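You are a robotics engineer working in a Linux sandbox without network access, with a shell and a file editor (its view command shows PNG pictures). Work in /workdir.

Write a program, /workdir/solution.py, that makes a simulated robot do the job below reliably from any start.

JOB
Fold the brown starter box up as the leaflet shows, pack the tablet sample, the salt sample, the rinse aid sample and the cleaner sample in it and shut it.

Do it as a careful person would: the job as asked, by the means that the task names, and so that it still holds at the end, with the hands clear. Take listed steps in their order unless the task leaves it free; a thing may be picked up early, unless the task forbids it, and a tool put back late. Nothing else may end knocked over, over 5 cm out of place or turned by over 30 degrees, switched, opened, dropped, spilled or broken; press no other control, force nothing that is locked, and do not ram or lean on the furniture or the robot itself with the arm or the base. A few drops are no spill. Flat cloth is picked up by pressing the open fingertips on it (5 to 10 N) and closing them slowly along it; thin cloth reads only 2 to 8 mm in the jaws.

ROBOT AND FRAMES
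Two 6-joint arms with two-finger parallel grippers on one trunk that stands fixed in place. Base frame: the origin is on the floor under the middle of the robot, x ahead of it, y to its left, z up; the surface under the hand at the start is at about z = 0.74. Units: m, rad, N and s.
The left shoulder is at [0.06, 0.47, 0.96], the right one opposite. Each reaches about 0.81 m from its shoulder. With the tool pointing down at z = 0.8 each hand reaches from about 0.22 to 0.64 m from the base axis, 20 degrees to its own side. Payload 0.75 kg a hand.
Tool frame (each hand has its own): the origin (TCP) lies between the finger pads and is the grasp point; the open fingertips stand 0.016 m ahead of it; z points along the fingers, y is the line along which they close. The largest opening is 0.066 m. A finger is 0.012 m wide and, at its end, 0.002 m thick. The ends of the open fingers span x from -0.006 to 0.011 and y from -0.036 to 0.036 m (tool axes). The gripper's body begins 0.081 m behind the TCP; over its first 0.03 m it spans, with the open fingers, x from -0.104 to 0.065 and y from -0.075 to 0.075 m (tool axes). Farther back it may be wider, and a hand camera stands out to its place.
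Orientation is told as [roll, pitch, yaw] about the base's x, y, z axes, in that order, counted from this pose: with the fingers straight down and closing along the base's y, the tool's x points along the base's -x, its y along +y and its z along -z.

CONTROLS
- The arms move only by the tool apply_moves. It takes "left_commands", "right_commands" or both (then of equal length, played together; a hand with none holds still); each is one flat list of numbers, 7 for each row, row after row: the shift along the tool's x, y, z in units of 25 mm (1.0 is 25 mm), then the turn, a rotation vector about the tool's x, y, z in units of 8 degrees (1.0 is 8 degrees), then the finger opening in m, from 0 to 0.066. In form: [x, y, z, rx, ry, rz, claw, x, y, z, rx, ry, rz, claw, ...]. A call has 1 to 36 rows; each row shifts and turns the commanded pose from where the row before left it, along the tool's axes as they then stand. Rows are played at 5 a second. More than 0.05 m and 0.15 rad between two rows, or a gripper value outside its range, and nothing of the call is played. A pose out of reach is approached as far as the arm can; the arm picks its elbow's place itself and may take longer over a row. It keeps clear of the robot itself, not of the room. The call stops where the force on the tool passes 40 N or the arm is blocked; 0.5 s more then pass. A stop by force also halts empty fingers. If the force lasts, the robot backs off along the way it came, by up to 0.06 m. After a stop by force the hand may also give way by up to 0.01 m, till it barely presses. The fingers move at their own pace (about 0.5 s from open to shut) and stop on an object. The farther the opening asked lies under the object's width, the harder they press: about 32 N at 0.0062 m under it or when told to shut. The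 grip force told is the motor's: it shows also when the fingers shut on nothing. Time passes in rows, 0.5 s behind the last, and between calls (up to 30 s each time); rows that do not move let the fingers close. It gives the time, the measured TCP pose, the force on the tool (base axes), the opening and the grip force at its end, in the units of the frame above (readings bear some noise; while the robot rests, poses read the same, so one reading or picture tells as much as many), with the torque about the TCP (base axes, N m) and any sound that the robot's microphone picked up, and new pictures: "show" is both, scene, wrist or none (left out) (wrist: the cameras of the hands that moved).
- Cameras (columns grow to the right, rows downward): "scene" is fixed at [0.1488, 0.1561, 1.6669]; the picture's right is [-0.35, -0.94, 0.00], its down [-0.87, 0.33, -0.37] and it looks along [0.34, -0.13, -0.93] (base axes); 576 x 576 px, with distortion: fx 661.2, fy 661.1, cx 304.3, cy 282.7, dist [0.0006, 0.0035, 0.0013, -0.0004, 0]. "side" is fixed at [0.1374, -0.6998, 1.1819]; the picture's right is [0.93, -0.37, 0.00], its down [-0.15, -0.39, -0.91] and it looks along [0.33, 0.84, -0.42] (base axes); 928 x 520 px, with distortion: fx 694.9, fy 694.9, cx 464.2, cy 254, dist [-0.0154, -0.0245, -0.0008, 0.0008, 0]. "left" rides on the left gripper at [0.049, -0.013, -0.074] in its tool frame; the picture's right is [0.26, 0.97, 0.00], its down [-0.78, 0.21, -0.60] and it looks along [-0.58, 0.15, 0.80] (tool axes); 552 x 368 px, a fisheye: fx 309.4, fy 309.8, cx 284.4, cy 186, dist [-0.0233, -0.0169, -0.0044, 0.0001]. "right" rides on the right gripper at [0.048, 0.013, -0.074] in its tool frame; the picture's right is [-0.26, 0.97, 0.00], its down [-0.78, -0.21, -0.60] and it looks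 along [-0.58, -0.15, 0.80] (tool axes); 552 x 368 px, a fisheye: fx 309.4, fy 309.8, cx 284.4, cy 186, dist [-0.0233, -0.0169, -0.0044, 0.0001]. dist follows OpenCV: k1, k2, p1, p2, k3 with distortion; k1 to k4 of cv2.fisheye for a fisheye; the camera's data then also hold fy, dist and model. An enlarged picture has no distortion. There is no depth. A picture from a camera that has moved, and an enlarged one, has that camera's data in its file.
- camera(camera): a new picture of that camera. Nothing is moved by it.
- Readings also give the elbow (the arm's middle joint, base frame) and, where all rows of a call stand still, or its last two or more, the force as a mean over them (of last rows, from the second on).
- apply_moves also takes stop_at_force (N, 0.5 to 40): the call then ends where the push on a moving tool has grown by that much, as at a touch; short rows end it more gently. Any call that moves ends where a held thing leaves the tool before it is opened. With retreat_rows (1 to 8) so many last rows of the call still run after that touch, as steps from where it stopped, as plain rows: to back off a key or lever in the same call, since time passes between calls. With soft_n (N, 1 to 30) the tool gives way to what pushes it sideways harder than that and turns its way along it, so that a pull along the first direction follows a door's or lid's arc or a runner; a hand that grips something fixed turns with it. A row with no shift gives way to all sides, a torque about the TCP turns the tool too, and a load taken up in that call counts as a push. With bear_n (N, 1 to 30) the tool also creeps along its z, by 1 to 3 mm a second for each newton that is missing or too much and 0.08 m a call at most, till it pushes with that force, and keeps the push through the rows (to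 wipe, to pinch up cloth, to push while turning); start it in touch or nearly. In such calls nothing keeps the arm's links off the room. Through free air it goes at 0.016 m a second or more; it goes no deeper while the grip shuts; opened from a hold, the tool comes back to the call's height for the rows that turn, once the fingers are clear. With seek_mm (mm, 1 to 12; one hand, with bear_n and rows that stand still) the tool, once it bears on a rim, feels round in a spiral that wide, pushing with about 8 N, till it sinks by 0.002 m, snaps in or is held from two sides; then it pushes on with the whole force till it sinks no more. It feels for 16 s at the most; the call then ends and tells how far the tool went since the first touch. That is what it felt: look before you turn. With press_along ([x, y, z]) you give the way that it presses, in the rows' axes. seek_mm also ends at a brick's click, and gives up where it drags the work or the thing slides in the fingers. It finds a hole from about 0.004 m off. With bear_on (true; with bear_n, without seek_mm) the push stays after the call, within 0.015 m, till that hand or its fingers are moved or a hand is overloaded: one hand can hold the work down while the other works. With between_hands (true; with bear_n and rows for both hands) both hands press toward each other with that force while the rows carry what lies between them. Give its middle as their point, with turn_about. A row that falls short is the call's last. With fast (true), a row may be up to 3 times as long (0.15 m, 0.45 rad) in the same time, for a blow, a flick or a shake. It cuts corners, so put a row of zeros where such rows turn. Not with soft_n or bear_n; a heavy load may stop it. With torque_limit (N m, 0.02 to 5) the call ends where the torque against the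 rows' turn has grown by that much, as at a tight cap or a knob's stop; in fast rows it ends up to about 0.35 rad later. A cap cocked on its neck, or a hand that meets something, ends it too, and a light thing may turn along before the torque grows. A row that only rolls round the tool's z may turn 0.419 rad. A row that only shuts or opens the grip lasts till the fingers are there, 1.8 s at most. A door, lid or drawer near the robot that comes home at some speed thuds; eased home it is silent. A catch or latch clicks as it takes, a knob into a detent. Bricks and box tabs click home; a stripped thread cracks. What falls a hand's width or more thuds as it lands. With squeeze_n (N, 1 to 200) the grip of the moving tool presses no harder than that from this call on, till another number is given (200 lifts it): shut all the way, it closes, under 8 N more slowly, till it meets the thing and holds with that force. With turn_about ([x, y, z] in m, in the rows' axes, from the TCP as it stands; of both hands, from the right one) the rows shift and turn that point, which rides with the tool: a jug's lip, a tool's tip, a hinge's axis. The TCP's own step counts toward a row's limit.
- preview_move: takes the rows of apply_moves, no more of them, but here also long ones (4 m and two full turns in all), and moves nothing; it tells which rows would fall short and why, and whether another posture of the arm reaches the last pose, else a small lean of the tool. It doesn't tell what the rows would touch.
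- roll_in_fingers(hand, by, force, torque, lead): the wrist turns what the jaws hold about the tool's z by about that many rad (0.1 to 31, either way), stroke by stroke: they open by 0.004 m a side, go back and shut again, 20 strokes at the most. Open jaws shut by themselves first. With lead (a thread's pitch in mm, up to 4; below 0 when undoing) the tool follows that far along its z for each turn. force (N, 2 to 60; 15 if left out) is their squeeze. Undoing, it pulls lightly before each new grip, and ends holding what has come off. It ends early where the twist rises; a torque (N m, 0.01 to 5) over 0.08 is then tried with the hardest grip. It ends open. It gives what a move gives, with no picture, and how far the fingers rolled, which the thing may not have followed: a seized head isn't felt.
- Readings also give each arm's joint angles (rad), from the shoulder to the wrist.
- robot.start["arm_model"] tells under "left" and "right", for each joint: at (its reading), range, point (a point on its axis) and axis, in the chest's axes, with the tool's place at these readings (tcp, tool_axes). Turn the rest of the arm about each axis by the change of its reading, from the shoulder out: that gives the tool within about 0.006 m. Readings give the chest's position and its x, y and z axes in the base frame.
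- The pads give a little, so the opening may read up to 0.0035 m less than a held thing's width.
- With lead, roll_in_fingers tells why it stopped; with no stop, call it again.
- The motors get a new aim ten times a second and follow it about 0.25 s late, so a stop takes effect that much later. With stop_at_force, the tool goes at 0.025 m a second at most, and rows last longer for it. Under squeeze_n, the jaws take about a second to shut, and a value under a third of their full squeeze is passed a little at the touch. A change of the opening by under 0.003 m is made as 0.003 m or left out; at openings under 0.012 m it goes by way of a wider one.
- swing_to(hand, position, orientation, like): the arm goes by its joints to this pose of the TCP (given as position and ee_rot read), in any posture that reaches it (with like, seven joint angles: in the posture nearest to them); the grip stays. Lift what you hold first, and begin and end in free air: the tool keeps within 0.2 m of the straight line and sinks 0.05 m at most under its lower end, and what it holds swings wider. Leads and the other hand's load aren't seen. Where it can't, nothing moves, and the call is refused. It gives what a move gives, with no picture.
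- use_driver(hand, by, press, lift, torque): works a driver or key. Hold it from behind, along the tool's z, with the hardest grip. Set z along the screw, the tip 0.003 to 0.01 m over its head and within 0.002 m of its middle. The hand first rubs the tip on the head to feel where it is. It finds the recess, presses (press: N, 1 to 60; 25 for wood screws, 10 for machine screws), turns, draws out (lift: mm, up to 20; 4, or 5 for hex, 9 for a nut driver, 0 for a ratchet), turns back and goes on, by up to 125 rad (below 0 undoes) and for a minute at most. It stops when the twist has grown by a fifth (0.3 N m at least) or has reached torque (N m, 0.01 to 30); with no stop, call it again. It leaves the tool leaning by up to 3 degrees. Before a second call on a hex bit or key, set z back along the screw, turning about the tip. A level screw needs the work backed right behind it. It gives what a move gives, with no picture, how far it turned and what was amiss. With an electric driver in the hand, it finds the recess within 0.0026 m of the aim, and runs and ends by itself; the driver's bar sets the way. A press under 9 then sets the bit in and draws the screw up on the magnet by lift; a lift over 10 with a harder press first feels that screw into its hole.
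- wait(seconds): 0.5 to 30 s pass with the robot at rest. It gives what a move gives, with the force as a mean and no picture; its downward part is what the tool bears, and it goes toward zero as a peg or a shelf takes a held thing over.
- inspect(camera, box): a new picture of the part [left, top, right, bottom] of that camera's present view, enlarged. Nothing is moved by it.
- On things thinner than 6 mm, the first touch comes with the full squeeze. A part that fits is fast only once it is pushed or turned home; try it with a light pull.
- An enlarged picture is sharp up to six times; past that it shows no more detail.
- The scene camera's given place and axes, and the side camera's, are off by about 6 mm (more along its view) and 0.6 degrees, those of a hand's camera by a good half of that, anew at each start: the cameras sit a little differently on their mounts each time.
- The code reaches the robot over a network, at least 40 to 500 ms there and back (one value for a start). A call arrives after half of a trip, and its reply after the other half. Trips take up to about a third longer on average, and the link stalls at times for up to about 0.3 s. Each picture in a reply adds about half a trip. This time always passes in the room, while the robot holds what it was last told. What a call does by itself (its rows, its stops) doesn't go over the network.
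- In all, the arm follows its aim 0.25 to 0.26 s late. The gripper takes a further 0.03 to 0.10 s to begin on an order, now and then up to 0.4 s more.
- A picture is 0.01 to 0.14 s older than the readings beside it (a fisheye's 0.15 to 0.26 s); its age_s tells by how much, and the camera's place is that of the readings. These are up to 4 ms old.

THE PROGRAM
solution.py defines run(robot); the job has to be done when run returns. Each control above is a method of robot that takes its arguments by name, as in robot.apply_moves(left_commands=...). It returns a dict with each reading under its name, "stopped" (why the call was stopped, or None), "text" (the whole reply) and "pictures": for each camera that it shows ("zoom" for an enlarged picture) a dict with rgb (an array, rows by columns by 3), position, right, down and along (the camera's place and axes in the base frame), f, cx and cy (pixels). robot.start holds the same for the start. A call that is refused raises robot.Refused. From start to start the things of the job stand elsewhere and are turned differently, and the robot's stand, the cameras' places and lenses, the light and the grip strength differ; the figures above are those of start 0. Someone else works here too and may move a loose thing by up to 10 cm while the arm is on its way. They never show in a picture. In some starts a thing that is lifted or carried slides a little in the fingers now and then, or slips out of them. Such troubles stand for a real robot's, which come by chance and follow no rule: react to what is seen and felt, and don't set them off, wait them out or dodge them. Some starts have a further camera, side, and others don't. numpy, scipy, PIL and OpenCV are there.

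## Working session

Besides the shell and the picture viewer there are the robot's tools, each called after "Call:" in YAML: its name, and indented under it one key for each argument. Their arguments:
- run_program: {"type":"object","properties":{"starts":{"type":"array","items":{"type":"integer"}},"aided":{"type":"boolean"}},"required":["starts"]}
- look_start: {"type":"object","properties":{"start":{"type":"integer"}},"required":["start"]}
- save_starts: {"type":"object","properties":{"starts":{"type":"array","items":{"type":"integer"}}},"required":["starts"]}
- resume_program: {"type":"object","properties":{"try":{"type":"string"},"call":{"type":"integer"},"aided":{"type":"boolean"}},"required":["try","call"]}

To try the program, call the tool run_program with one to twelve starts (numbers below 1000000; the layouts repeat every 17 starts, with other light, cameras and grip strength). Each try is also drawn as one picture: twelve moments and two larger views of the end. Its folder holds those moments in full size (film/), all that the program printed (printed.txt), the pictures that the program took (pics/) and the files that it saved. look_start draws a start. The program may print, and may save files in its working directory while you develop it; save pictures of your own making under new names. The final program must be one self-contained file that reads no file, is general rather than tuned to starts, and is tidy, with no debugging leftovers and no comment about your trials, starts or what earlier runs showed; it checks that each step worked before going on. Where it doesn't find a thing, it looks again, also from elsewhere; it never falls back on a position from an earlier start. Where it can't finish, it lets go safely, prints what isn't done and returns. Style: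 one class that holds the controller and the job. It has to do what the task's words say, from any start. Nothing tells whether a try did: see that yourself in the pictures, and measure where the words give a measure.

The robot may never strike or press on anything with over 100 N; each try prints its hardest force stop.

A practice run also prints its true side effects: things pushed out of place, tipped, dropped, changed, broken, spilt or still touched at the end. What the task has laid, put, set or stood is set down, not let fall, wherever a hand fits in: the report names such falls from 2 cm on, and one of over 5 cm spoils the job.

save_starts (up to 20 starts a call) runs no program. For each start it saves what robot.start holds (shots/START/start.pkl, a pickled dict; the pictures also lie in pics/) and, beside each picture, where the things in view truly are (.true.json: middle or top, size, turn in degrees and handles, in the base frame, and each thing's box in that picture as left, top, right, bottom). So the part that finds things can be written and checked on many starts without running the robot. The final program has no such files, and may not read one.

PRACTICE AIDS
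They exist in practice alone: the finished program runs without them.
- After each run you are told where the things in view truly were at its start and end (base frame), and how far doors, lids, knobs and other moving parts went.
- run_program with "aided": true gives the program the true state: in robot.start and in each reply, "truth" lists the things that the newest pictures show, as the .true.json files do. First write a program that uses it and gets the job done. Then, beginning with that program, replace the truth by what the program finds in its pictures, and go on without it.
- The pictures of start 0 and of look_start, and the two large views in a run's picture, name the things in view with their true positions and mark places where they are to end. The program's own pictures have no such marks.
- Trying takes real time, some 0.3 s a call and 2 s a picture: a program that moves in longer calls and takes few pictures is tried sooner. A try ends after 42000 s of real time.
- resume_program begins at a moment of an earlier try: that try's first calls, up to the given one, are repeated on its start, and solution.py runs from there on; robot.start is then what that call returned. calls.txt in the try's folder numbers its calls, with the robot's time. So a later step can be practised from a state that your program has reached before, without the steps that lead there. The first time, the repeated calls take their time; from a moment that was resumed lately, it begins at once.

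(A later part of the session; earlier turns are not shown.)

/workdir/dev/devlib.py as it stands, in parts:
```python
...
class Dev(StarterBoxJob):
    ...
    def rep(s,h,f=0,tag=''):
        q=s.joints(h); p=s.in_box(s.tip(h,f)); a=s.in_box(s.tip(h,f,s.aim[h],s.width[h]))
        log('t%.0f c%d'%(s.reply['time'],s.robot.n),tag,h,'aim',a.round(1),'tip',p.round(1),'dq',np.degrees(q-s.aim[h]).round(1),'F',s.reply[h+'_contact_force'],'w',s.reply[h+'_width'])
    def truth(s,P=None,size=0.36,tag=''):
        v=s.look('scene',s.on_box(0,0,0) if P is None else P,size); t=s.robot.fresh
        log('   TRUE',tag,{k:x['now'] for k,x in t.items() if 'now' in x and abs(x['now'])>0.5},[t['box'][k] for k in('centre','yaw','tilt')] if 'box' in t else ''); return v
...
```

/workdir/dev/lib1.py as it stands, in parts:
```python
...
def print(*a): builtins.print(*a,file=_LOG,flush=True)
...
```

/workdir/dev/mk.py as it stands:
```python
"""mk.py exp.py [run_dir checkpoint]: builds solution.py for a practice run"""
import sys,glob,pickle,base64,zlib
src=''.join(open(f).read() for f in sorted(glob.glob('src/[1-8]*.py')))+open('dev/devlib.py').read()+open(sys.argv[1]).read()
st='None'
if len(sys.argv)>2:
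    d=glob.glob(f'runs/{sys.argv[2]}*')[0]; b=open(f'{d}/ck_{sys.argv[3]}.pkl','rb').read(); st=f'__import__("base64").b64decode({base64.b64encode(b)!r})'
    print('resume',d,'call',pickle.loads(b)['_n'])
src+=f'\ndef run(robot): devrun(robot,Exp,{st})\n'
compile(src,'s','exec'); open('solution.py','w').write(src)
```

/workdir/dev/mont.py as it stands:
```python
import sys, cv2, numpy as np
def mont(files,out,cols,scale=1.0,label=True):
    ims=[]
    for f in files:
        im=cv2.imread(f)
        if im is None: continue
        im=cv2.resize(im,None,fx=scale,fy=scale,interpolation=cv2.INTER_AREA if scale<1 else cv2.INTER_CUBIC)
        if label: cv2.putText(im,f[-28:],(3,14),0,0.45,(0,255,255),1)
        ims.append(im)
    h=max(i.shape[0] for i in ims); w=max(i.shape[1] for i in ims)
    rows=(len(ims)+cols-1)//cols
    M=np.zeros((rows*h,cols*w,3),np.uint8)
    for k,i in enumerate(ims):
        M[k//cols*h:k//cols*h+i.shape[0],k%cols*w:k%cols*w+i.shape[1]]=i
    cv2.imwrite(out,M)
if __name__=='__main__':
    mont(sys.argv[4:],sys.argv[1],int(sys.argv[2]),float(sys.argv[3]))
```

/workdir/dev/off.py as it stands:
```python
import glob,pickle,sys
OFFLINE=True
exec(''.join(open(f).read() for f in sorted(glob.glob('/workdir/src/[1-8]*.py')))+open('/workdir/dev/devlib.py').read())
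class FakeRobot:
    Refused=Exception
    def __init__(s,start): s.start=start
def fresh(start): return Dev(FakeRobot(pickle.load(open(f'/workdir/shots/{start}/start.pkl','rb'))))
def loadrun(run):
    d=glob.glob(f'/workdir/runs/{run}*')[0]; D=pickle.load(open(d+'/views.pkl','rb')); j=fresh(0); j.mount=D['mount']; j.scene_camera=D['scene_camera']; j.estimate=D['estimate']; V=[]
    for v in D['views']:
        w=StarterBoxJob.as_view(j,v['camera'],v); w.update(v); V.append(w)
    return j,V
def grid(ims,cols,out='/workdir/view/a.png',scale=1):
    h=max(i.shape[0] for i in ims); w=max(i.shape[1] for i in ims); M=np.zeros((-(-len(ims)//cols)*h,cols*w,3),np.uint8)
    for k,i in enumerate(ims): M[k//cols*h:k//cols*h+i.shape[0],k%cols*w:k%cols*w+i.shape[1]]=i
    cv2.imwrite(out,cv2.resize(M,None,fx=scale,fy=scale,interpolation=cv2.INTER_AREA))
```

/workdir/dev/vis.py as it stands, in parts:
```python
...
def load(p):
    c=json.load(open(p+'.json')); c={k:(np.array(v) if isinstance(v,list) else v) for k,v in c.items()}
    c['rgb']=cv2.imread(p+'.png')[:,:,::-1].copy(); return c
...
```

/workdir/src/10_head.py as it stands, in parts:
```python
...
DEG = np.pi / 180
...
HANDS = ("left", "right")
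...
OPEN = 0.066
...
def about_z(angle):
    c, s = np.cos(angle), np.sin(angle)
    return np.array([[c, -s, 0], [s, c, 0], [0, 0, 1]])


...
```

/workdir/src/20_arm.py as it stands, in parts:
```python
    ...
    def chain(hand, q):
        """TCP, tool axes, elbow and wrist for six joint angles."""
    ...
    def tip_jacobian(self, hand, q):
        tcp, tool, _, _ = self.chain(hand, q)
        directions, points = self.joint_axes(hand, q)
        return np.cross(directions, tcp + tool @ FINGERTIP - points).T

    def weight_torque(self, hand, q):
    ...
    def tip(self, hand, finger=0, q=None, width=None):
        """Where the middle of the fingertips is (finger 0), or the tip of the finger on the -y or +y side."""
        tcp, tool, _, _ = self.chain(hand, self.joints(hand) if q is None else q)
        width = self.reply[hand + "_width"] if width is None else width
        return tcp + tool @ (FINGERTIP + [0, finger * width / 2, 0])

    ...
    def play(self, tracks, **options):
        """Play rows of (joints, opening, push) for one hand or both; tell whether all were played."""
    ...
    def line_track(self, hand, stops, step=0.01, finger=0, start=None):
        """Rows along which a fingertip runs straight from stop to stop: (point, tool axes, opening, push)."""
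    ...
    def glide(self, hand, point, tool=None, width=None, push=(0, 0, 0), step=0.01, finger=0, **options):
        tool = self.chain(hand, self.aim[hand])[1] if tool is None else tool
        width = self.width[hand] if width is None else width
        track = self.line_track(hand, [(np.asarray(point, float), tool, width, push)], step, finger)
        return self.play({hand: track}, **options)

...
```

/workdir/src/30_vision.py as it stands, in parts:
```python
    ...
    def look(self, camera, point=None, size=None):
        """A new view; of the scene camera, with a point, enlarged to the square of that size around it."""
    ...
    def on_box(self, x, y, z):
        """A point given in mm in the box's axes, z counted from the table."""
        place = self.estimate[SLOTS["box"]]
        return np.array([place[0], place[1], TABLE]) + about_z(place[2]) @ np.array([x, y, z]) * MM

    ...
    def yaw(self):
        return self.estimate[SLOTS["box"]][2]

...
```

Call:
run_program:
  starts: [3]
  aided: true

```text
start 3: the program ran to its end; ended at 135 s after 104 calls; force stops 0; side effects: starter box is still touched; picture: runs/011_start3/film.png
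truly, at the start (base frame, m): brown starter box middle [0.395, -0.025, 0.741], turned 179.0 degrees; tablet sample middle [0.606, -0.083, 0.749], turned 175.0 degrees; brown starter box inside top [0.395, -0.026, 0.743], turned 179.0 degrees; salt sample middle [0.604, 0.042, 0.749], turned -166.0 degrees; rinse aid sample middle [0.677, -0.167, 0.749], turned -104.0 degrees; cleaner sample middle [0.595, -0.258, 0.749], turned 136.0 degrees; brown starter box front wall middle [0.396, 0.07, 0.741], turned to -0.0 degrees (shut 90.0, open 0.0); brown starter box wall top middle [0.396, 0.096, 0.741], turned to -0.0 degrees (shut 90.0, open 0.0); brown starter box right front ear middle [0.282, 0.074, 0.741], turned to -0.0 degrees (shut 90.0, open 0.0); brown starter box lid middle [0.392, -0.208, 0.741], turned to -0.0 degrees (shut 90.0, open 0.0); brown starter box inner wall middle [0.397, 0.121, 0.741], turned to 0.0 degrees (shut 90.0, open 0.0); brown starter box right side middle [0.28, -0.023, 0.741], turned to 0.0 degrees (shut 90.0, open 0.0); brown starter box lid flap middle [0.391, -0.292, 0.741], turned to 0.0 degrees (shut 90.0, open 0.0); brown starter box right lid wing middle [0.288, -0.209, 0.741], turned to 0.0 degrees (shut 90.0, open 0.0); brown starter box back wall middle [0.393, -0.119, 0.741], turned to -0.0 degrees (shut 90.0, open 0.0); brass hose adapter middle [0.358, 0.212, 0.759], turned -90.0 degrees
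truly, at the end (base frame, m): brown starter box middle [0.396, -0.02, 0.741], turned 180.0 degrees; tablet sample middle [0.606, -0.083, 0.749], turned 175.0 degrees; brown starter box inside top [0.396, -0.022, 0.743], turned 180.0 degrees; salt sample middle [0.604, 0.042, 0.749], turned -166.0 degrees; rinse aid sample middle [0.677, -0.167, 0.749], turned -104.0 degrees; cleaner sample middle [0.595, -0.258, 0.749], turned 136.0 degrees; brown starter box front wall middle [0.396, 0.074, 0.742], turned to 0.0 degrees (shut 90.0, open 0.0); brown starter box right side middle [0.281, -0.02, 0.742], turned to 0.0 degrees (shut 90.0, open 0.0); brown starter box left front ear middle [0.51, 0.076, 0.742], turned to 0.0 degrees (shut 90.0, open 0.0); brown starter box wall top middle [0.396, 0.1, 0.742], turned to -0.0 degrees (shut 90.0, open 0.0); brown starter box left side middle [0.51, -0.021, 0.742], turned to 0.4 degrees (shut 90.0, open 0.0); brown starter box back wall middle [0.395, -0.115, 0.741], turned to 0.0 degrees (shut 90.0, open 0.0); brown starter box right front ear middle [0.282, 0.077, 0.742], turned to 0.0 degrees (shut 90.0, open 0.0); brown starter box inner wall middle [0.396, 0.125, 0.742], turned to -0.0 degrees (shut 90.0, open 0.0); brown starter box right back ear middle [0.281, -0.113, 0.742], turned to 0.0 degrees (shut 90.0, open 0.0); brown starter box left back ear middle [0.509, -0.115, 0.742], turned to 0.0 degrees (shut 90.0, open 0.0)
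truly, parts that move: brown starter box front wall turns from 90 (shut) to 0 (open) degrees: -0 at the start, -0 to -0 on the way, 0 at the end; brown starter box wall top turns from 90 (shut) to 0 (open) degrees: -0 at the start, -0 to -0 on the way, -0 at the end; brown starter box right front ear turns from 90 (shut) to 0 (open) degrees: -0 at the start, -0 to -0 on the way, 0 at the end; brown starter box lid turns from 90 (shut) to 0 (open) degrees: -0 at the start, -0 to -0 on the way, -0 at the end; brown starter box inner wall turns from 90 (shut) to 0 (open) degrees: 0 at the start, 0 to 0 on the way, -0 at the end; brown starter box right side turns from 90 (shut) to 0 (open) degrees: 0 at the start, 0 to 0 on the way, 0 at the end; brown starter box lid flap turns from 90 (shut) to 0 (open) degrees: 0 at the start, 0 to 0 on the way, 0 at the end; brown starter box right lid wing turns from 90 (shut) to 0 (open) degrees: 0 at the start, 0 to 0 on the way, 0 at the end
```

```bash
cd /workdir; cat runs/011_start3/log.txt | cut -c1-300; ls runs/011_start3/pics/*.png | tail -16
```

```text
agree 0.9417602507182032 t 79.4
left [-0.07  0.27 -0.4  -0.01 -0.76 -2.35] [-7.77  5.35  0.9 ] [-0.25 -0.08 -0.09]
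right [ 0.78  0.39 -0.33 -1.97 -1.07 -1.75] [ 2.42 -2.31  0.7 ] [ 0.36  0.16 -0.07]
box [396.99 -24.49] -180.60243700077928
[('s', 339, 342), ('l', 168, 172), ('l', 132, 136), ('l', 167, 185), ('l', 136, 164), ('l', 162, 169), ('l', 178, 184), ('l', 149, 163), ('l', 86, 86), ('l', 147, 149), ('l', 104, 118), ('r', 153, 155), ('r', 135, 149), ('r', 155, 192), ('r', 155, 168), ('r', 193, 212), ('r', 132, 135), ('r', 174, 1
CHECKPOINT cal call 60 t 79.4
t90 c65  right aim [ 20. -25.  14.] tip [ 20.5 -25.3  13.2] dq [ 0.1  0.1 -0.  -0.  -0.1 -0.4] F [2.1, 4.1, -6.1] w 0.066
t92 c67  right aim [ 20. -25.   5.] tip [ 21.5 -26.2   5.6] dq [ 0.2 -0.  -0.3 -2.1  0.3  2.1] F [-6.6, -10.2, 19.2] w 0.066
[-31.44  62.55  58.74 -59.16  52.36  91.71]
t97 c71  left aim [-145.  -50.   10.] tip [-145.1  -50.3    9.4] dq [ 0.   0.1 -0.1  0.1  0.   0.1] F [15.4, -9.5, -8.3] w 0.066
t98 c72  left aim [-145.  -50.    2.] tip [-144.5  -51.3    3.6] dq [ 0.1 -0.3  0.1  0.7  0.2  0.7] F [-5.9, 6.2, 10.7] w 0.0651
CHECKPOINT down call 72 t 98.2
t99 c73  left aim [-140.  -50.    2.] tip [-143.6  -51.6    3.7] dq [ 0.3  0.  -0.3  0.2  0.   0.8] F [16.8, -9.3, -5.7] w 0.066
t100 c74  left aim [-137.  -50.    2.] tip [-142.5  -52.5    3.7] dq [ 0.4  0.1 -0.5  0.2 -0.1  0.7] F [17.4, -9.2, -5.0] w 0.066
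t101 c75  left aim [-135.  -50.    2.] tip [-140.9  -53.2    3.6] dq [ 0.5  0.1 -0.4  0.2 -0.1  0.8] F [17.0, -9.6, -4.9] w 0.066
t102 c76  left aim [-133.  -50.    2.] tip [-138.8  -54.4    3.6] dq [ 0.6 -0.1 -0.1  0.1 -0.1  1. ] F [17.1, -9.2, -4.7] w 0.066
t103 c77  left aim [-131.  -50.    2.] tip [-138.7  -54.6    3.7] dq [ 0.7  0.1 -0.4  0.2 -0.2  0.8] F [17.5, -9.4, -5.9] w 0.066
   TRUE  {} [[0.396, -0.022, 0.741], 179.0, 0]
t104 c80 th5 left aim [-131.8  -50.     5.4] tip [-138.4  -55.7    4.4] dq [ 0.7  0.3 -0.4  0.3 -0.1 -0. ] F [2.0, -1.2, -8.2] w 0.066
t105 c81 th10 left aim [-131.7  -50.     8.8] tip [-137.4  -57.3    6.6] dq [ 0.8  0.   0.4 -0.1 -0.5  0.6] F [19.7, -11.6, -9.9] w 0.066
   TRUE  {'side-': 4.0} [[0.395, -0.021, 0.741], 180.0, 0]
t106 c84 th15 left aim [-131.4  -50.    12.1] tip [-137.4  -57.5    8.1] dq [ 0.8  0.2  0.4 -0.3 -0.6  0.8] F [19.7, -10.5, -11.1] w 0.066
t107 c85 th20 left aim [-130.6  -50.    15.4] tip [-130.1  -50.5   11.6] dq [-0.1  0.2  0.4 -0.3 -0.6  0.5] F [15.0, -9.5, -9.6] w 0.066
   TRUE  {} [[0.395, -0.021, 0.741], 180.0, 0]
t109 c88 th30 left aim [-128.2  -50.    21.5] tip [-129.3  -50.5   17.1] dq [ 0.   0.6 -0.3  0.  -0.3  0.1] F [11.7, -7.8, -9.4] w 0.066
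t110 c89 th45 left aim [-122.4  -50.    29.3] tip [-123.   -51.1   26.1] dq [ 0.1  0.4 -0.3  0.3 -0.  -0.1] F [17.4, -9.4, -8.0] w 0.066
   TRUE  {} [[0.395, -0.021, 0.741], 180.0, 0]
t112 c92 th60 left aim [-114.3  -50.    36. ] tip [-114.8  -51.1   32.8] dq [ 0.1  0.4 -0.2  0.3 -0.  -0.2] F [15.5, -9.5, -8.1] w 0.066
t114 c93 th75 left aim [-104.6  -50.    40.5] tip [-105.1  -51.    36.4] dq [ 0.1  0.5 -0.2  0.2 -0.  -0.2] F [14.9, -9.0, -8.3] w 0.066
t116 c94 th90 left aim [-93. -50.  42.] tip [-93.1 -51.3  39.1] dq [ 0.1  0.2 -0.   0.3 -0.1 -0.1] F [13.5, -8.9, -7.4] w 0.066
   TRUE  {} [[0.395, -0.021, 0.741], 180.0, 0]
t118 c97 th105 left aim [-81.3 -50.   40.5] tip [-81.6 -51.1  37.9] dq [ 0.   0.2 -0.1  0.4 -0.1 -0.2] F [13.0, -7.9, -8.0] w 0.066
t120 c98 th120 left aim [-70.3 -50.   36. ] tip [-70.8 -50.7  33. ] dq [ 0.   0.3 -0.2  0.4 -0.1 -0.3] F [13.3, -9.6, -8.3] w 0.066
   TRUE  {} [[0.396, -0.02, 0.741], 180.0, 0]
   TRUE  {} [[0.396, -0.02, 0.741], 180.0, 0]
   TRUE  {} [[0.396, -0.02, 0.741], 180.0, 0]
runs/011_start3/pics/067_right.png
runs/011_start3/pics/070_right.png
runs/011_start3/pics/094_left.png
runs/011_start3/pics/095_zoom.png
runs/011_start3/pics/098_left.png
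runs/011_start3/pics/099_zoom.png
runs/011_start3/pics/102_left.png
runs/011_start3/pics/103_zoom.png
runs/011_start3/pics/107_left.png
runs/011_start3/pics/108_zoom.png
runs/011_start3/pics/113_left.png
runs/011_start3/pics/114_zoom.png
runs/011_start3/pics/117_left.png
runs/011_start3/pics/118_zoom.png
runs/011_start3/pics/121_zoom.png
runs/011_start3/pics/124_zoom.png
```

```bash
cd /workdir; cat > exp/e5.py <<'E'
class Exp(Dev):
    def main(s):
        h='left'; n=about_z(s.yaw())@[1,0,0]; R=s.chain(h,s.aim[h])[1]; f=-1 if R[:,1]@n>0 else 1
        Y=-50; F=5.0
        s.glide(h,s.on_box(-138,Y,3),finger=f,step=0.002,push=n*1.0+[0,0,-1]); s.rep(h,f)
        for a in (2,3.5,F): s.glide(h,s.on_box(-137,Y,3),finger=f,step=0.002,push=n*a+[0,0,-1]); s.rep(h,f)
        s.look('left'); s.truth()
        for th in (3,6,10,15,20,30,45,60,75,90,105,120):
            t=th*DEG; x=-92-45*np.cos(t)-1.5*np.sin(t); z=3.6+45*np.sin(t)-min(th/10,5)
            s.glide(h,s.on_box(x,Y,z),finger=f,step=0.002,push=n*np.interp(th,[20,60],[F,1])+[0,0,np.interp(th,[0,10,60],[0,1.5,0])]); s.rep(h,f,'th%d'%th)
            if th in(6,10,20,45,90,120): s.look('left'); s.truth(s.on_box(-100,0,0),0.2)
        s.glide(h,s.on_box(-110,Y,75),finger=f,step=0.004); s.truth(s.on_box(-100,0,0),0.2)
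        s.robot.wait(seconds=10); s.truth(s.on_box(-100,0,0),0.2)
E
python3 dev/mk.py exp/e5.py 011 down
```

```text
resume runs/011_start3 call 72
```

Call:
resume_program:
  try: "011_start3"
  call: 72
  aided: true

```text
start 3: the program ran to its end; ended at 135 s after 34 calls; force stops 0; side effects: starter box is still touched; picture: runs/012_start3/film.png
truly, at the start (base frame, m): brown starter box middle [0.395, -0.025, 0.741], turned 179.0 degrees; tablet sample middle [0.606, -0.083, 0.749], turned 175.0 degrees; brown starter box inside top [0.395, -0.026, 0.743], turned 179.0 degrees; salt sample middle [0.604, 0.042, 0.749], turned -166.0 degrees; rinse aid sample middle [0.677, -0.167, 0.749], turned -104.0 degrees; cleaner sample middle [0.595, -0.258, 0.749], turned 136.0 degrees; brown starter box front wall middle [0.396, 0.07, 0.741], turned to -0.0 degrees (shut 90.0, open 0.0); brown starter box wall top middle [0.396, 0.096, 0.741], turned to -0.0 degrees (shut 90.0, open 0.0); brown starter box right front ear middle [0.282, 0.074, 0.741], turned to -0.0 degrees (shut 90.0, open 0.0); brown starter box lid middle [0.392, -0.208, 0.741], turned to -0.0 degrees (shut 90.0, open 0.0); brown starter box inner wall middle [0.397, 0.121, 0.741], turned to 0.0 degrees (shut 90.0, open 0.0); brown starter box right side middle [0.28, -0.023, 0.741], turned to 0.0 degrees (shut 90.0, open 0.0); brown starter box lid flap middle [0.391, -0.292, 0.741], turned to 0.0 degrees (shut 90.0, open 0.0); brown starter box right lid wing middle [0.288, -0.209, 0.741], turned to 0.0 degrees (shut 90.0, open 0.0); brown starter box back wall middle [0.393, -0.119, 0.741], turned to -0.0 degrees (shut 90.0, open 0.0); brass hose adapter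 middle [0.358, 0.212, 0.759], turned -90.0 degrees
truly, at the end (base frame, m): brown starter box middle [0.393, -0.02, 0.741], turned 179.0 degrees; tablet sample middle [0.606, -0.083, 0.749], turned 175.0 degrees; brown starter box inside top [0.393, -0.021, 0.743], turned 179.0 degrees; salt sample middle [0.604, 0.042, 0.749], turned -166.0 degrees; rinse aid sample middle [0.677, -0.167, 0.749], turned -104.0 degrees; cleaner sample middle [0.595, -0.258, 0.749], turned 136.0 degrees; brown starter box front wall middle [0.394, 0.074, 0.742], turned to 0.0 degrees (shut 90.0, open 0.0); brown starter box right side middle [0.279, -0.019, 0.742], turned to 0.0 degrees (shut 90.0, open 0.0); brown starter box left front ear middle [0.508, 0.076, 0.742], turned to 0.0 degrees (shut 90.0, open 0.0); brown starter box wall top middle [0.395, 0.1, 0.742], turned to -0.0 degrees (shut 90.0, open 0.0); brown starter box left side middle [0.507, -0.021, 0.742], turned to 0.0 degrees (shut 90.0, open 0.0); brown starter box back wall middle [0.392, -0.114, 0.741], turned to 0.0 degrees (shut 90.0, open 0.0); brown starter box right front ear middle [0.28, 0.078, 0.742], turned to 0.0 degrees (shut 90.0, open 0.0); brown starter box inner wall middle [0.395, 0.126, 0.742], turned to -0.0 degrees (shut 90.0, open 0.0); brown starter box right back ear middle [0.278, -0.112, 0.742], turned to 0.0 degrees (shut 90.0, open 0.0); brown starter box left back ear middle [0.506, -0.115, 0.742], turned to 0.0 degrees (shut 90.0, open 0.0)
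truly, parts that move: brown starter box front wall turns from 90 (shut) to 0 (open) degrees: -0 at the start, -0 to -0 on the way, 0 at the end; brown starter box wall top turns from 90 (shut) to 0 (open) degrees: -0 at the start, -0 to -0 on the way, -0 at the end; brown starter box right front ear turns from 90 (shut) to 0 (open) degrees: -0 at the start, -0 to -0 on the way, 0 at the end; brown starter box lid turns from 90 (shut) to 0 (open) degrees: -0 at the start, -0 to -0 on the way, -0 at the end; brown starter box inner wall turns from 90 (shut) to 0 (open) degrees: 0 at the start, 0 to 0 on the way, -0 at the end; brown starter box right side turns from 90 (shut) to 0 (open) degrees: 0 at the start, 0 to 0 on the way, 0 at the end; brown starter box lid flap turns from 90 (shut) to 0 (open) degrees: 0 at the start, 0 to 0 on the way, 0 at the end; brown starter box right lid wing turns from 90 (shut) to 0 (open) degrees: 0 at the start, 0 to 0 on the way, 0 at the end
```

```bash
cd /workdir; d=$(ls -d runs/* | tail -1); echo $d; cat $d/log.txt | cut -c1-300; ls $d/pics/*.png | tail -16
```

```text
runs/012_start3
t100 c73  left aim [-138.  -50.    3.] tip [-141.   -52.1    3.6] dq [ 0.3  0.  -0.3  0.5  0.   0.6] F [17.2, -8.6, -4.8] w 0.066
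t100 c74  left aim [-137.  -50.    3.] tip [-139.1  -52.6    3.7] dq [ 0.3 -0.2  0.2  0.4 -0.1  0.9] F [15.8, -7.0, -4.8] w 0.066
t101 c75  left aim [-137.  -50.    3.] tip [-138.2  -52.7    3.7] dq [ 0.3 -0.2  0.2  0.3  0.1  1.3] F [17.3, -6.3, -4.1] w 0.066
t102 c76  left aim [-137.  -50.    3.] tip [-137.9  -53.1    3.7] dq [ 0.3 -0.3  0.3  0.5  0.2  1.3] F [19.8, -7.1, -5.0] w 0.066
   TRUE  {} [[0.396, -0.022, 0.741], 179.0, 0]
t103 c79 th3 left aim [-137.   -50.     5.7] tip [-135.6  -54.7    3.6] dq [ 0.4  0.1  0.   0.8  1.1 -0.1] F [12.3, -1.4, -6.6] w 0.066
t104 c80 th6 left aim [-136.9  -50.     7.7] tip [-135.6  -54.7    4. ] dq [0.5 0.3 0.  0.5 1.  0.2] F [16.8, -2.8, -9.2] w 0.066
   TRUE  {'side-': 0.7} [[0.393, -0.021, 0.741], 179.0, 0]
t105 c83 th10 left aim [-136.6  -50.    10.4] tip [-135.5  -54.6    8.7] dq [ 0.5  0.   0.2  0.2  0.9 -0.1] F [24.7, -7.2, -10.7] w 0.066
   TRUE  {'side-': 6.3} [[0.393, -0.021, 0.741], 179.0, 0]
t107 c86 th15 left aim [-135.9  -50.    13.7] tip [-135.5  -54.7   10.3] dq [ 0.6  0.3 -0.   0.   1.   0.1] F [23.1, -7.2, -11.2] w 0.066
t108 c87 th20 left aim [-134.8  -50.    17. ] tip [-134.7  -54.9   13.6] dq [ 0.6  0.4 -0.1  0.   1.   0.1] F [24.3, -9.1, -10.3] w 0.066
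   TRUE  {'side-': 12.5} [[0.393, -0.021, 0.741], 179.0, 0]
t109 c90 th30 left aim [-131.7  -50.    23.1] tip [-107.3  -31.3   18.6] dq [-2.3  0.5 -0.1 -0.2  1.4  0. ] F [16.4, -10.9, -8.5] w 0.066
t111 c91 th45 left aim [-124.9  -50.    30.9] tip [-107.6  -36.3   26.8] dq [-1.7  0.5 -0.2  0.1  0.9 -0.1] F [15.7, -11.0, -8.6] w 0.066
   TRUE  {} [[0.393, -0.02, 0.741], 179.0, 0]
t113 c94 th60 left aim [-115.8  -50.    37.6] tip [-108.   -44.8   32.9] dq [-0.6  0.6 -0.3  0.1  0.7  0.2] F [14.8, -10.3, -7.7] w 0.066
t115 c95 th75 left aim [-105.1  -50.    42.1] tip [-99.9 -47.   37.7] dq [-0.4  0.6 -0.4  0.4  0.6 -0. ] F [16.3, -9.1, -7.3] w 0.066
t117 c96 th90 left aim [-93.5 -50.   43.6] tip [-87.  -47.8  39.7] dq [-0.4  0.3  0.2  0.2  0.5  0.4] F [13.6, -9.1, -7.9] w 0.066
   TRUE  {} [[0.393, -0.02, 0.741], 179.0, 0]
t119 c99 th105 left aim [-81.8 -50.   42.1] tip [-76.4 -47.   38.8] dq [-0.4  0.4 -0.2  0.5  0.5  0. ] F [13.9, -8.9, -7.6] w 0.066
t121 c100 th120 left aim [-70.8 -50.   37.6] tip [-65.5 -47.6  34.1] dq [-0.4  0.4 -0.1  0.3  0.4  0.2] F [13.9, -9.0, -8.5] w 0.066
   TRUE  {} [[0.393, -0.02, 0.741], 179.0, 0]
   TRUE  {} [[0.393, -0.02, 0.741], 179.0, 0]
   TRUE  {} [[0.393, -0.02, 0.741], 179.0, 0]
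runs/012_start3/pics/094_left.png
runs/012_start3/pics/095_zoom.png
runs/012_start3/pics/099_left.png
runs/012_start3/pics/100_zoom.png
runs/012_start3/pics/102_left.png
runs/012_start3/pics/103_zoom.png
runs/012_start3/pics/107_left.png
runs/012_start3/pics/108_zoom.png
runs/012_start3/pics/111_left.png
runs/012_start3/pics/112_zoom.png
runs/012_start3/pics/117_left.png
runs/012_start3/pics/118_zoom.png
runs/012_start3/pics/122_left.png
runs/012_start3/pics/123_zoom.png
runs/012_start3/pics/125_zoom.png
runs/012_start3/pics/128_zoom.png
```

```bash
cd /workdir; cat > exp/e5.py <<'E'
class Exp(Dev):
    def main(s):
        h='left'; n=about_z(s.yaw())@[1,0,0]; R=s.chain(h,s.aim[h])[1]; f=-1 if R[:,1]@n>0 else 1
        Y=-52; F=11.0; up=np.array([0,0,1.0]); P=s.tip('right',0,s.aim['right'])
        s.glide('right',P,push=(0,0,-12)); s.glide('right',P,push=(0,0,-16)); s.rep('right')
        s.glide(h,s.on_box(-138,Y,3),finger=f,step=0.002,push=n*1.0+[0,0,-1]); s.rep(h,f)
        for a in (3,6,9,F): s.glide(h,s.on_box(-137,Y,3),finger=f,step=0.002,push=n*a+[0,0,-1]); s.rep(h,f)
        s.rep('right'); s.look('left'); s.truth()
        for th in (3,6,10,15,20,25,30,37,45,60,75,90,105,120):
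            t=th*DEG; x=-92-45*np.cos(t)-1.5*np.sin(t); z=3.6+45*np.sin(t)-min(th/10,5)
            s.glide(h,s.on_box(x,Y,z),finger=f,step=0.002,push=(n*np.cos(t)-up*np.sin(t))*np.interp(th,[30,90],[F,F*.7])+(n*np.sin(t)+up*np.cos(t))*min(th/10,2)); s.rep(h,f,'th%d'%th)
            if th in(10,20,30,45,60,90,120): s.look('left'); s.truth(s.on_box(-100,0,0),0.2)
        s.glide(h,s.on_box(-110,Y,75),finger=f,step=0.004); s.truth(s.on_box(-100,0,0),0.2)
        s.robot.wait(seconds=10); s.truth(s.on_box(-100,0,0),0.2)
E
python3 dev/mk.py exp/e5.py 011 down
```

```text
resume runs/011_start3 call 72
```

Call:
resume_program:
  try: "011_start3"
  call: 72
  aided: true

```text
start 3: the program ran to its end; ended at 139 s after 41 calls; force stops 1, the hardest at 40 N; side effects: starter box is still touched; picture: runs/013_start3/film.png
truly, at the start (base frame, m): brown starter box middle [0.395, -0.025, 0.741], turned 179.0 degrees; tablet sample middle [0.606, -0.083, 0.749], turned 175.0 degrees; brown starter box inside top [0.395, -0.026, 0.743], turned 179.0 degrees; salt sample middle [0.604, 0.042, 0.749], turned -166.0 degrees; rinse aid sample middle [0.677, -0.167, 0.749], turned -104.0 degrees; cleaner sample middle [0.595, -0.258, 0.749], turned 136.0 degrees; brown starter box front wall middle [0.396, 0.07, 0.741], turned to -0.0 degrees (shut 90.0, open 0.0); brown starter box wall top middle [0.396, 0.096, 0.741], turned to -0.0 degrees (shut 90.0, open 0.0); brown starter box right front ear middle [0.282, 0.074, 0.741], turned to -0.0 degrees (shut 90.0, open 0.0); brown starter box lid middle [0.392, -0.208, 0.741], turned to -0.0 degrees (shut 90.0, open 0.0); brown starter box inner wall middle [0.397, 0.121, 0.741], turned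 to 0.0 degrees (shut 90.0, open 0.0); brown starter box right side middle [0.28, -0.023, 0.741], turned to 0.0 degrees (shut 90.0, open 0.0); brown starter box lid flap middle [0.391, -0.292, 0.741], turned to 0.0 degrees (shut 90.0, open 0.0); brown starter box right lid wing middle [0.288, -0.209, 0.741], turned to 0.0 degrees (shut 90.0, open 0.0); brown starter box back wall middle [0.393, -0.119, 0.741], turned to -0.0 degrees (shut 90.0, open 0.0); brass hose adapter middle [0.358, 0.212, 0.759], turned -90.0 degrees
truly, at the end (base frame, m): brown starter box middle [0.396, -0.022, 0.741], turned 179.0 degrees; tablet sample middle [0.606, -0.083, 0.749], turned 175.0 degrees; brown starter box inside top [0.396, -0.024, 0.743], turned 179.0 degrees; salt sample middle [0.604, 0.042, 0.749], turned -166.0 degrees; rinse aid sample middle [0.677, -0.167, 0.749], turned -104.0 degrees; cleaner sample middle [0.595, -0.258, 0.749], turned 136.0 degrees; brown starter box front wall middle [0.398, 0.072, 0.742], turned to 0.0 degrees (shut 90.0, open 0.0); brown starter box right side middle [0.282, -0.02, 0.742], turned to 0.0 degrees (shut 90.0, open 0.0); brown starter box wall top middle [0.398, 0.098, 0.742], turned to -0.0 degrees (shut 90.0, open 0.0); brown starter box left front ear middle [0.512, 0.073, 0.742], turned to 0.0 degrees (shut 90.0, open 0.0); brown starter box back wall middle [0.394, -0.116, 0.741], turned to -0.0 degrees (shut 90.0, open 0.0); brown starter box left side middle [0.51, -0.024, 0.742], turned to 0.0 degrees (shut 90.0, open 0.0); brown starter box right front ear middle [0.284, 0.077, 0.742], turned to 0.0 degrees (shut 90.0, open 0.0); brown starter box inner wall middle [0.398, 0.123, 0.742], turned to -0.0 degrees (shut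 90.0, open 0.0); brown starter box right back ear middle [0.28, -0.114, 0.742], turned to 0.0 degrees (shut 90.0, open 0.0); brown starter box left back ear middle [0.508, -0.118, 0.742], turned to 0.0 degrees (shut 90.0, open 0.0)
truly, parts that move: brown starter box front wall turns from 90 (shut) to 0 (open) degrees: -0 at the start, -0 to -0 on the way, 0 at the end; brown starter box wall top turns from 90 (shut) to 0 (open) degrees: -0 at the start, -0 to -0 on the way, -0 at the end; brown starter box right front ear turns from 90 (shut) to 0 (open) degrees: -0 at the start, -0 to -0 on the way, 0 at the end; brown starter box lid turns from 90 (shut) to 0 (open) degrees: -0 at the start, -0 to -0 on the way, -0 at the end; brown starter box inner wall turns from 90 (shut) to 0 (open) degrees: 0 at the start, 0 to 0 on the way, -0 at the end; brown starter box right side turns from 90 (shut) to 0 (open) degrees: 0 at the start, 0 to 0 on the way, 0 at the end; brown starter box lid flap turns from 90 (shut) to 0 (open) degrees: 0 at the start, 0 to 0 on the way, 0 at the end; brown starter box right lid wing turns from 90 (shut) to 0 (open) degrees: 0 at the start, 0 to 0 on the way, 0 at the end
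```

```bash
cd /workdir; d=$(ls -d runs/* | tail -1); echo $d; cat $d/log.txt | cut -c1-300; python3 dev/mont.py view/a.png 4 0.7 $(ls $d/pics/*_left.png | tail -8)
```

```text
runs/013_start3
   STOP call 74 stopped in row 1 (right hand): the force on the tool passed its limit at 40 N (the readings are from after the stop); the commanded pose is now the me
t100 c74  right aim [ 21.2 -26.8   5.5] tip [ 21.2 -26.8   5.5] dq [0. 0. 0. 0. 0. 0.] F [-3.9, -3.9, 3.0] w 0.066
t102 c75  left aim [-138.  -52.    3.] tip [-131.8  -46.9    8.2] dq [-0.6 -0.7  0.3  0.7  0.6  0.3] F [16.9, -11.1, -9.8] w 0.066
t102 c76  left aim [-137.  -52.    3.] tip [-118.3  -39.3    6.8] dq [-1.8 -1.1  1.4  0.3  0.6  0.9] F [16.4, -10.4, -9.0] w 0.066
t103 c77  left aim [-137.  -52.    3.] tip [-97.  -24.3   6.9] dq [-3.7 -1.1  1.4  0.6  2.1  0.9] F [-2.5, 1.3, -3.9] w 0.066
t104 c78  left aim [-137.  -52.    3.] tip [-78.5 -12.2   6.4] dq [-5.4 -1.1  1.4  1.1  3.2  0.9] F [-2.3, 0.6, -1.2] w 0.066
t105 c79  left aim [-137.  -52.    3.] tip [-68.   -4.2   6.6] dq [-6.5 -1.2  1.5  1.1  3.4  1. ] F [7.5, -7.4, -2.4] w 0.066
t105 c79  right aim [ 21.2 -26.8   5.5] tip [ 21.1 -27.    6.1] dq [ 0.  -0.1  0.  -0.1 -0.1  0. ] F [-2.1, -1.8, 0.5] w 0.066
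   TRUE  {} [[0.396, -0.022, 0.741], 179.0, 0]
t106 c82 th3 left aim [-137.   -52.     5.7] tip [-66.   -4.3   6.4] dq [-6.6 -0.8  1.2  1.3  3.8  0.6] F [4.4, -4.5, -5.2] w 0.066
t107 c83 th6 left aim [-136.9  -52.     7.7] tip [-65.6  -4.8   6.5] dq [-6.6 -0.7  1.4  1.1  3.7  0.9] F [13.9, -11.9, -7.7] w 0.066
t108 c84 th10 left aim [-136.6  -52.    10.4] tip [-64.6  -5.6   6.4] dq [-6.5 -0.4  1.4  1.1  3.7  0.9] F [13.5, -10.6, -8.1] w 0.066
   TRUE  {} [[0.396, -0.022, 0.741], 179.0, 0]
t109 c87 th15 left aim [-135.9  -52.    13.7] tip [-63.5  -7.2   6.6] dq [-6.5 -0.2  1.4  1.5  3.6  0.9] F [13.4, -11.3, -8.5] w 0.066
t110 c88 th20 left aim [-134.8  -52.    17. ] tip [-62.3  -9.2   6.6] dq [-6.4  0.   1.4  1.9  3.8  0.8] F [13.8, -11.9, -9.1] w 0.066
   TRUE  {} [[0.396, -0.022, 0.741], 179.0, 0]
t111 c91 th25 left aim [-133.4  -52.    20.1] tip [-61.4 -11.6   6.7] dq [-6.3  0.3  1.1  2.7  3.8  0.4] F [15.7, -10.7, -7.8] w 0.066
t112 c92 th30 left aim [-131.7  -52.    23.1] tip [-59.4 -13.7   6.4] dq [-6.3  0.4  1.4  3.1  3.7  0.5] F [14.4, -10.2, -7.7] w 0.066
   TRUE  {} [[0.396, -0.022, 0.741], 179.0, 0]
t114 c95 th37 left aim [-128.8  -52.    27. ] tip [-60.2 -18.9   6.5] dq [-5.9  0.5  1.5  3.6  3.3  0.5] F [14.8, -11.1, -7.8] w 0.066
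t115 c96 th45 left aim [-124.9  -52.    30.9] tip [-62.1 -24.6   7.1] dq [-5.3  0.7  1.6  4.1  2.6  0.8] F [15.3, -11.3, -9.2] w 0.066
   TRUE  {} [[0.396, -0.022, 0.742], 179.0, 0]
t117 c99 th60 left aim [-115.8  -52.    37.6] tip [-66.3 -36.9  10.5] dq [-3.9  1.1  1.3  5.   2.3  0.8] F [12.3, -9.3, -8.2] w 0.066
   TRUE  {} [[0.396, -0.022, 0.741], 179.0, 0]
t119 c102 th75 left aim [-105.1  -52.    42.1] tip [-69.  -46.2  15.4] dq [-2.6  1.2  1.   5.3  1.6  0.5] F [14.6, -9.0, -9.2] w 0.066
t120 c103 th90 left aim [-93.5 -52.   43.6] tip [-71.4 -54.3  20.4] dq [-1.4  1.   0.7  5.1  0.8  0.2] F [13.9, -10.2, -8.2] w 0.066
   TRUE  {} [[0.396, -0.022, 0.741], 179.0, 0]
t123 c106 th105 left aim [-81.8 -52.   42.1] tip [-72.4 -61.3  21.7] dq [-0.2  0.9  0.7  4.3 -0.1  0.6] F [13.7, -8.7, -8.2] w 0.066
t124 c107 th120 left aim [-70.8 -52.   37.6] tip [-74.  -68.3  21.7] dq [ 1.   0.7  0.4  3.8 -0.5  0.6] F [13.3, -8.0, -8.8] w 0.066
   TRUE  {} [[0.396, -0.022, 0.741], 179.0, 0]
   TRUE  {} [[0.396, -0.022, 0.741], 179.0, 0]
   TRUE  {} [[0.396, -0.022, 0.741], 179.0, 0]
```

View /workdir/view/a.png

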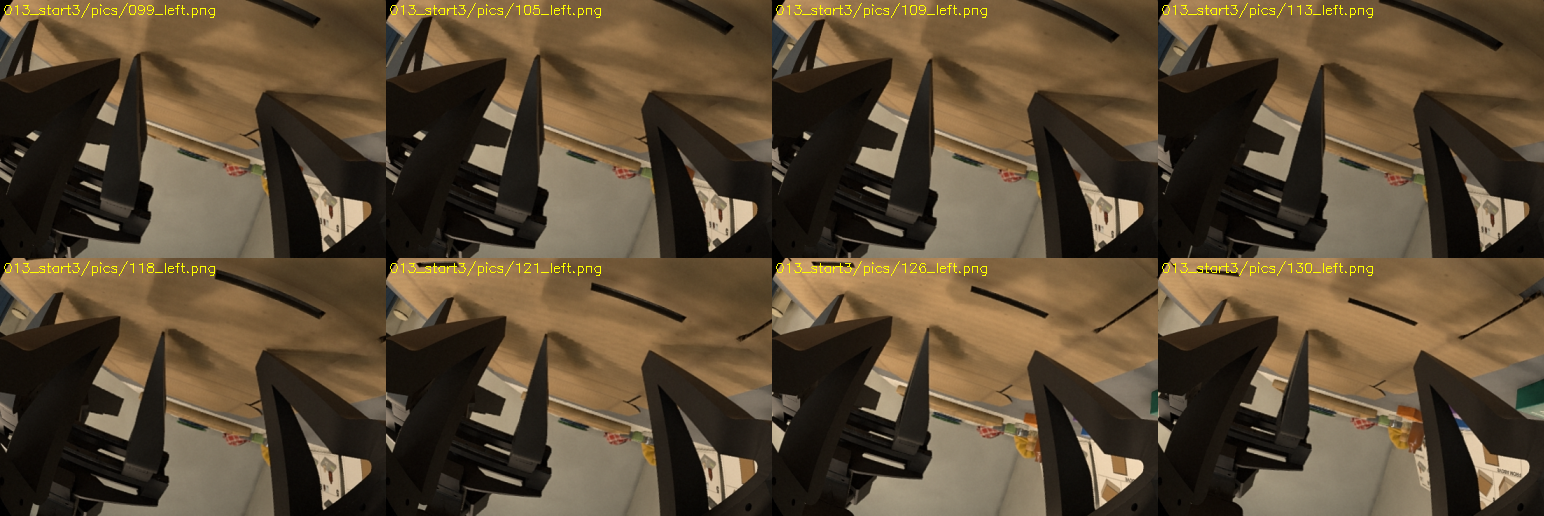

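```bash
cd /workdir; cat > /tmp/t.py <<'E'
exec(open('/workdir/dev/off.py').read())
j=fresh(3)
for st in (3,7):
  D=pickle.load(open(f'/workdir/runs/008_start{st}/servo.pkl','rb'))
  for h in HANDS:
    d=[x for x in D if x['h']==h and x['tag']=='wait']
    T=np.array([-j.tip_jacobian(h,x['q']).T@np.array(x['F']) for x in d]); E=np.array([x['cmd']-x['q'] for x in d]); W=np.array([j.weight_torque(h,x['q']) for x in d])
    for k in range(3):
        A=np.c_[E[:,k],W[:,k],np.ones(len(d))]; c=np.linalg.lstsq(A,T[:,k],rcond=None)[0]; print(st,h,k,c,np.std(T[:,k]-A@c).round(2),np.std(T[:,k]).round(2))
E
python3 /tmp/t.py
```

```text
3 left 0 [63.77  0.   -0.05] 0.45 0.47
3 left 1 [86.28  0.07  0.88] 1.79 2.12
3 left 2 [356.49   1.06  -0.57] 1.67 2.91
3 right 0 [-14.08   0.     0.07] 0.6 0.6
3 right 1 [63.57 -0.07  1.5 ] 1.96 2.13
3 right 2 [390.04  -0.18   2.75] 1.41 3.33
7 left 0 [31.69  0.   -0.06] 0.39 0.4
7 left 1 [89.68  0.13  0.41] 1.8 2.16
7 left 2 [286.63  -0.23   2.93] 1.96 2.83
7 right 0 [22.62  0.    0.03] 0.63 0.63
7 right 1 [68.12 -0.14  2.12] 1.67 1.87
7 right 2 [278.88   1.2   -2.26] 2.04 2.87
```

```bash
cd /workdir; cat > exp/e5.py <<'E'
class Exp(Dev):
    def both(s,P,F,hold):
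        t=s.line_track('left',[(P,s.R,OPEN,F)],0.002,s.f)
        a=s.push['right']; s.play({'left':t,'right':[(s.aim['right'],OPEN,a+(hold-a)*(i+1)/len(t)) for i in range(len(t))]})
    def main(s):
        h='left'; n=about_z(s.yaw())@[1,0,0]; s.R=R=s.chain(h,s.aim[h])[1]; s.f=f=-1 if R[:,1]@n>0 else 1
        Y=-53; F=10.0; up=np.array([0,0,1.0]); P=s.tip('right',0,s.aim['right'])
        s.glide('right',P,push=(0,0,-8)); s.rep('right'); D=-8*up
        s.glide(h,s.on_box(-138,Y,2),finger=f,step=0.002,push=n*1.0+[0,0,-2]); s.rep(h,f)
        for a in (3,6,8,F): s.both(s.on_box(-137,Y,2),n*a-2*up,D-n*a*.5); s.rep(h,f)
        s.rep('right'); s.truth()
        for th in (3,10,15,20,25,30,37,45,60,75,90,105,120):
            t=th*DEG; x=-92-45*np.cos(t)-1.5*np.sin(t); z=3.6+45*np.sin(t)-min(th/10,5); N=np.interp(th,[30,90],[F,F*.7])
            s.both(s.on_box(x,Y,z),(n*np.cos(t)-up*np.sin(t))*N+(n*np.sin(t)+up*np.cos(t))*min(th/10,2),D-n*N*np.cos(t)*.5); s.rep(h,f,'th%d'%th)
            if th in(10,20,30,45,60,90,120): s.look('left'); s.truth(s.on_box(-100,0,0),0.2)
        s.both(s.on_box(-110,Y,75),0*up,D); s.truth(s.on_box(-100,0,0),0.2)
        s.robot.wait(seconds=10); s.truth(s.on_box(-100,0,0),0.2)
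E
python3 dev/mk.py exp/e5.py 011 down
```

```text
resume runs/011_start3 call 72
```

Call:
resume_program:
  try: "011_start3"
  call: 72
  aided: true

```text
start 3: the program ran to its end; ended at 139 s after 38 calls; force stops 0; side effects: starter box is still touched; picture: runs/014_start3/film.png
truly, at the start (base frame, m): brown starter box middle [0.395, -0.025, 0.741], turned 179.0 degrees; tablet sample middle [0.606, -0.083, 0.749], turned 175.0 degrees; brown starter box inside top [0.395, -0.026, 0.743], turned 179.0 degrees; salt sample middle [0.604, 0.042, 0.749], turned -166.0 degrees; rinse aid sample middle [0.677, -0.167, 0.749], turned -104.0 degrees; cleaner sample middle [0.595, -0.258, 0.749], turned 136.0 degrees; brown starter box front wall middle [0.396, 0.07, 0.741], turned to -0.0 degrees (shut 90.0, open 0.0); brown starter box wall top middle [0.396, 0.096, 0.741], turned to -0.0 degrees (shut 90.0, open 0.0); brown starter box right front ear middle [0.282, 0.074, 0.741], turned to -0.0 degrees (shut 90.0, open 0.0); brown starter box lid middle [0.392, -0.208, 0.741], turned to -0.0 degrees (shut 90.0, open 0.0); brown starter box inner wall middle [0.397, 0.121, 0.741], turned to 0.0 degrees (shut 90.0, open 0.0); brown starter box right side middle [0.28, -0.023, 0.741], turned to 0.0 degrees (shut 90.0, open 0.0); brown starter box lid flap middle [0.391, -0.292, 0.741], turned to 0.0 degrees (shut 90.0, open 0.0); brown starter box right lid wing middle [0.288, -0.209, 0.741], turned to 0.0 degrees (shut 90.0, open 0.0); brown starter box back wall middle [0.393, -0.119, 0.741], turned to -0.0 degrees (shut 90.0, open 0.0); brass hose adapter middle [0.358, 0.212, 0.759], turned -90.0 degrees
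truly, at the end (base frame, m): brown starter box middle [0.379, -0.009, 0.741], turned -172.0 degrees; tablet sample middle [0.606, -0.083, 0.749], turned 175.0 degrees; brown starter box inside top [0.379, -0.011, 0.743], turned -172.0 degrees; salt sample middle [0.604, 0.042, 0.749], turned -166.0 degrees; rinse aid sample middle [0.677, -0.167, 0.749], turned -104.0 degrees; cleaner sample middle [0.595, -0.258, 0.749], turned 136.0 degrees; brown starter box front wall middle [0.365, 0.084, 0.742], turned to 0.1 degrees (shut 90.0, open 0.0); brown starter box left side middle [0.492, 0.008, 0.742], turned to 0.7 degrees (shut 90.0, open 0.0); brown starter box right side middle [0.266, -0.026, 0.742], turned to 0.0 degrees (shut 90.0, open 0.0); brown starter box left front ear middle [0.478, 0.103, 0.742], turned to 0.0 degrees (shut 90.0, open 0.0); brown starter box wall top middle [0.361, 0.11, 0.742], turned to -0.0 degrees (shut 90.0, open 0.0); brown starter box back wall middle [0.393, -0.102, 0.741], turned to 0.0 degrees (shut 90.0, open 0.0); brown starter box right front ear middle [0.252, 0.07, 0.742], turned to 0.0 degrees (shut 90.0, open 0.0); brown starter box inner wall middle [0.358, 0.135, 0.742], turned to -0.0 degrees (shut 90.0, open 0.0); brown starter box right back ear middle [0.28, -0.118, 0.742], turned to 0.0 degrees (shut 90.0, open 0.0); brown starter box left back ear middle [0.505, -0.085, 0.742], turned to 0.0 degrees (shut 90.0, open 0.0)
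truly, parts that move: brown starter box front wall turns from 90 (shut) to 0 (open) degrees: -0 at the start, -0 to 0.1 on the way, 0.1 at the end; brown starter box wall top turns from 90 (shut) to 0 (open) degrees: -0 at the start, -0 to -0 on the way, -0 at the end; brown starter box right front ear turns from 90 (shut) to 0 (open) degrees: -0 at the start, -0 to -0 on the way, 0 at the end; brown starter box lid turns from 90 (shut) to 0 (open) degrees: -0 at the start, -0 to -0 on the way, -0 at the end; brown starter box inner wall turns from 90 (shut) to 0 (open) degrees: 0 at the start, 0 to 0 on the way, -0 at the end; brown starter box right side turns from 90 (shut) to 0 (open) degrees: 0 at the start, 0 to 0 on the way, 0 at the end; brown starter box lid flap turns from 90 (shut) to 0 (open) degrees: 0 at the start, 0 to 0 on the way, 0 at the end; brown starter box right lid wing turns from 90 (shut) to 0 (open) degrees: 0 at the start, 0 to 0 on the way, 0 at the end
```

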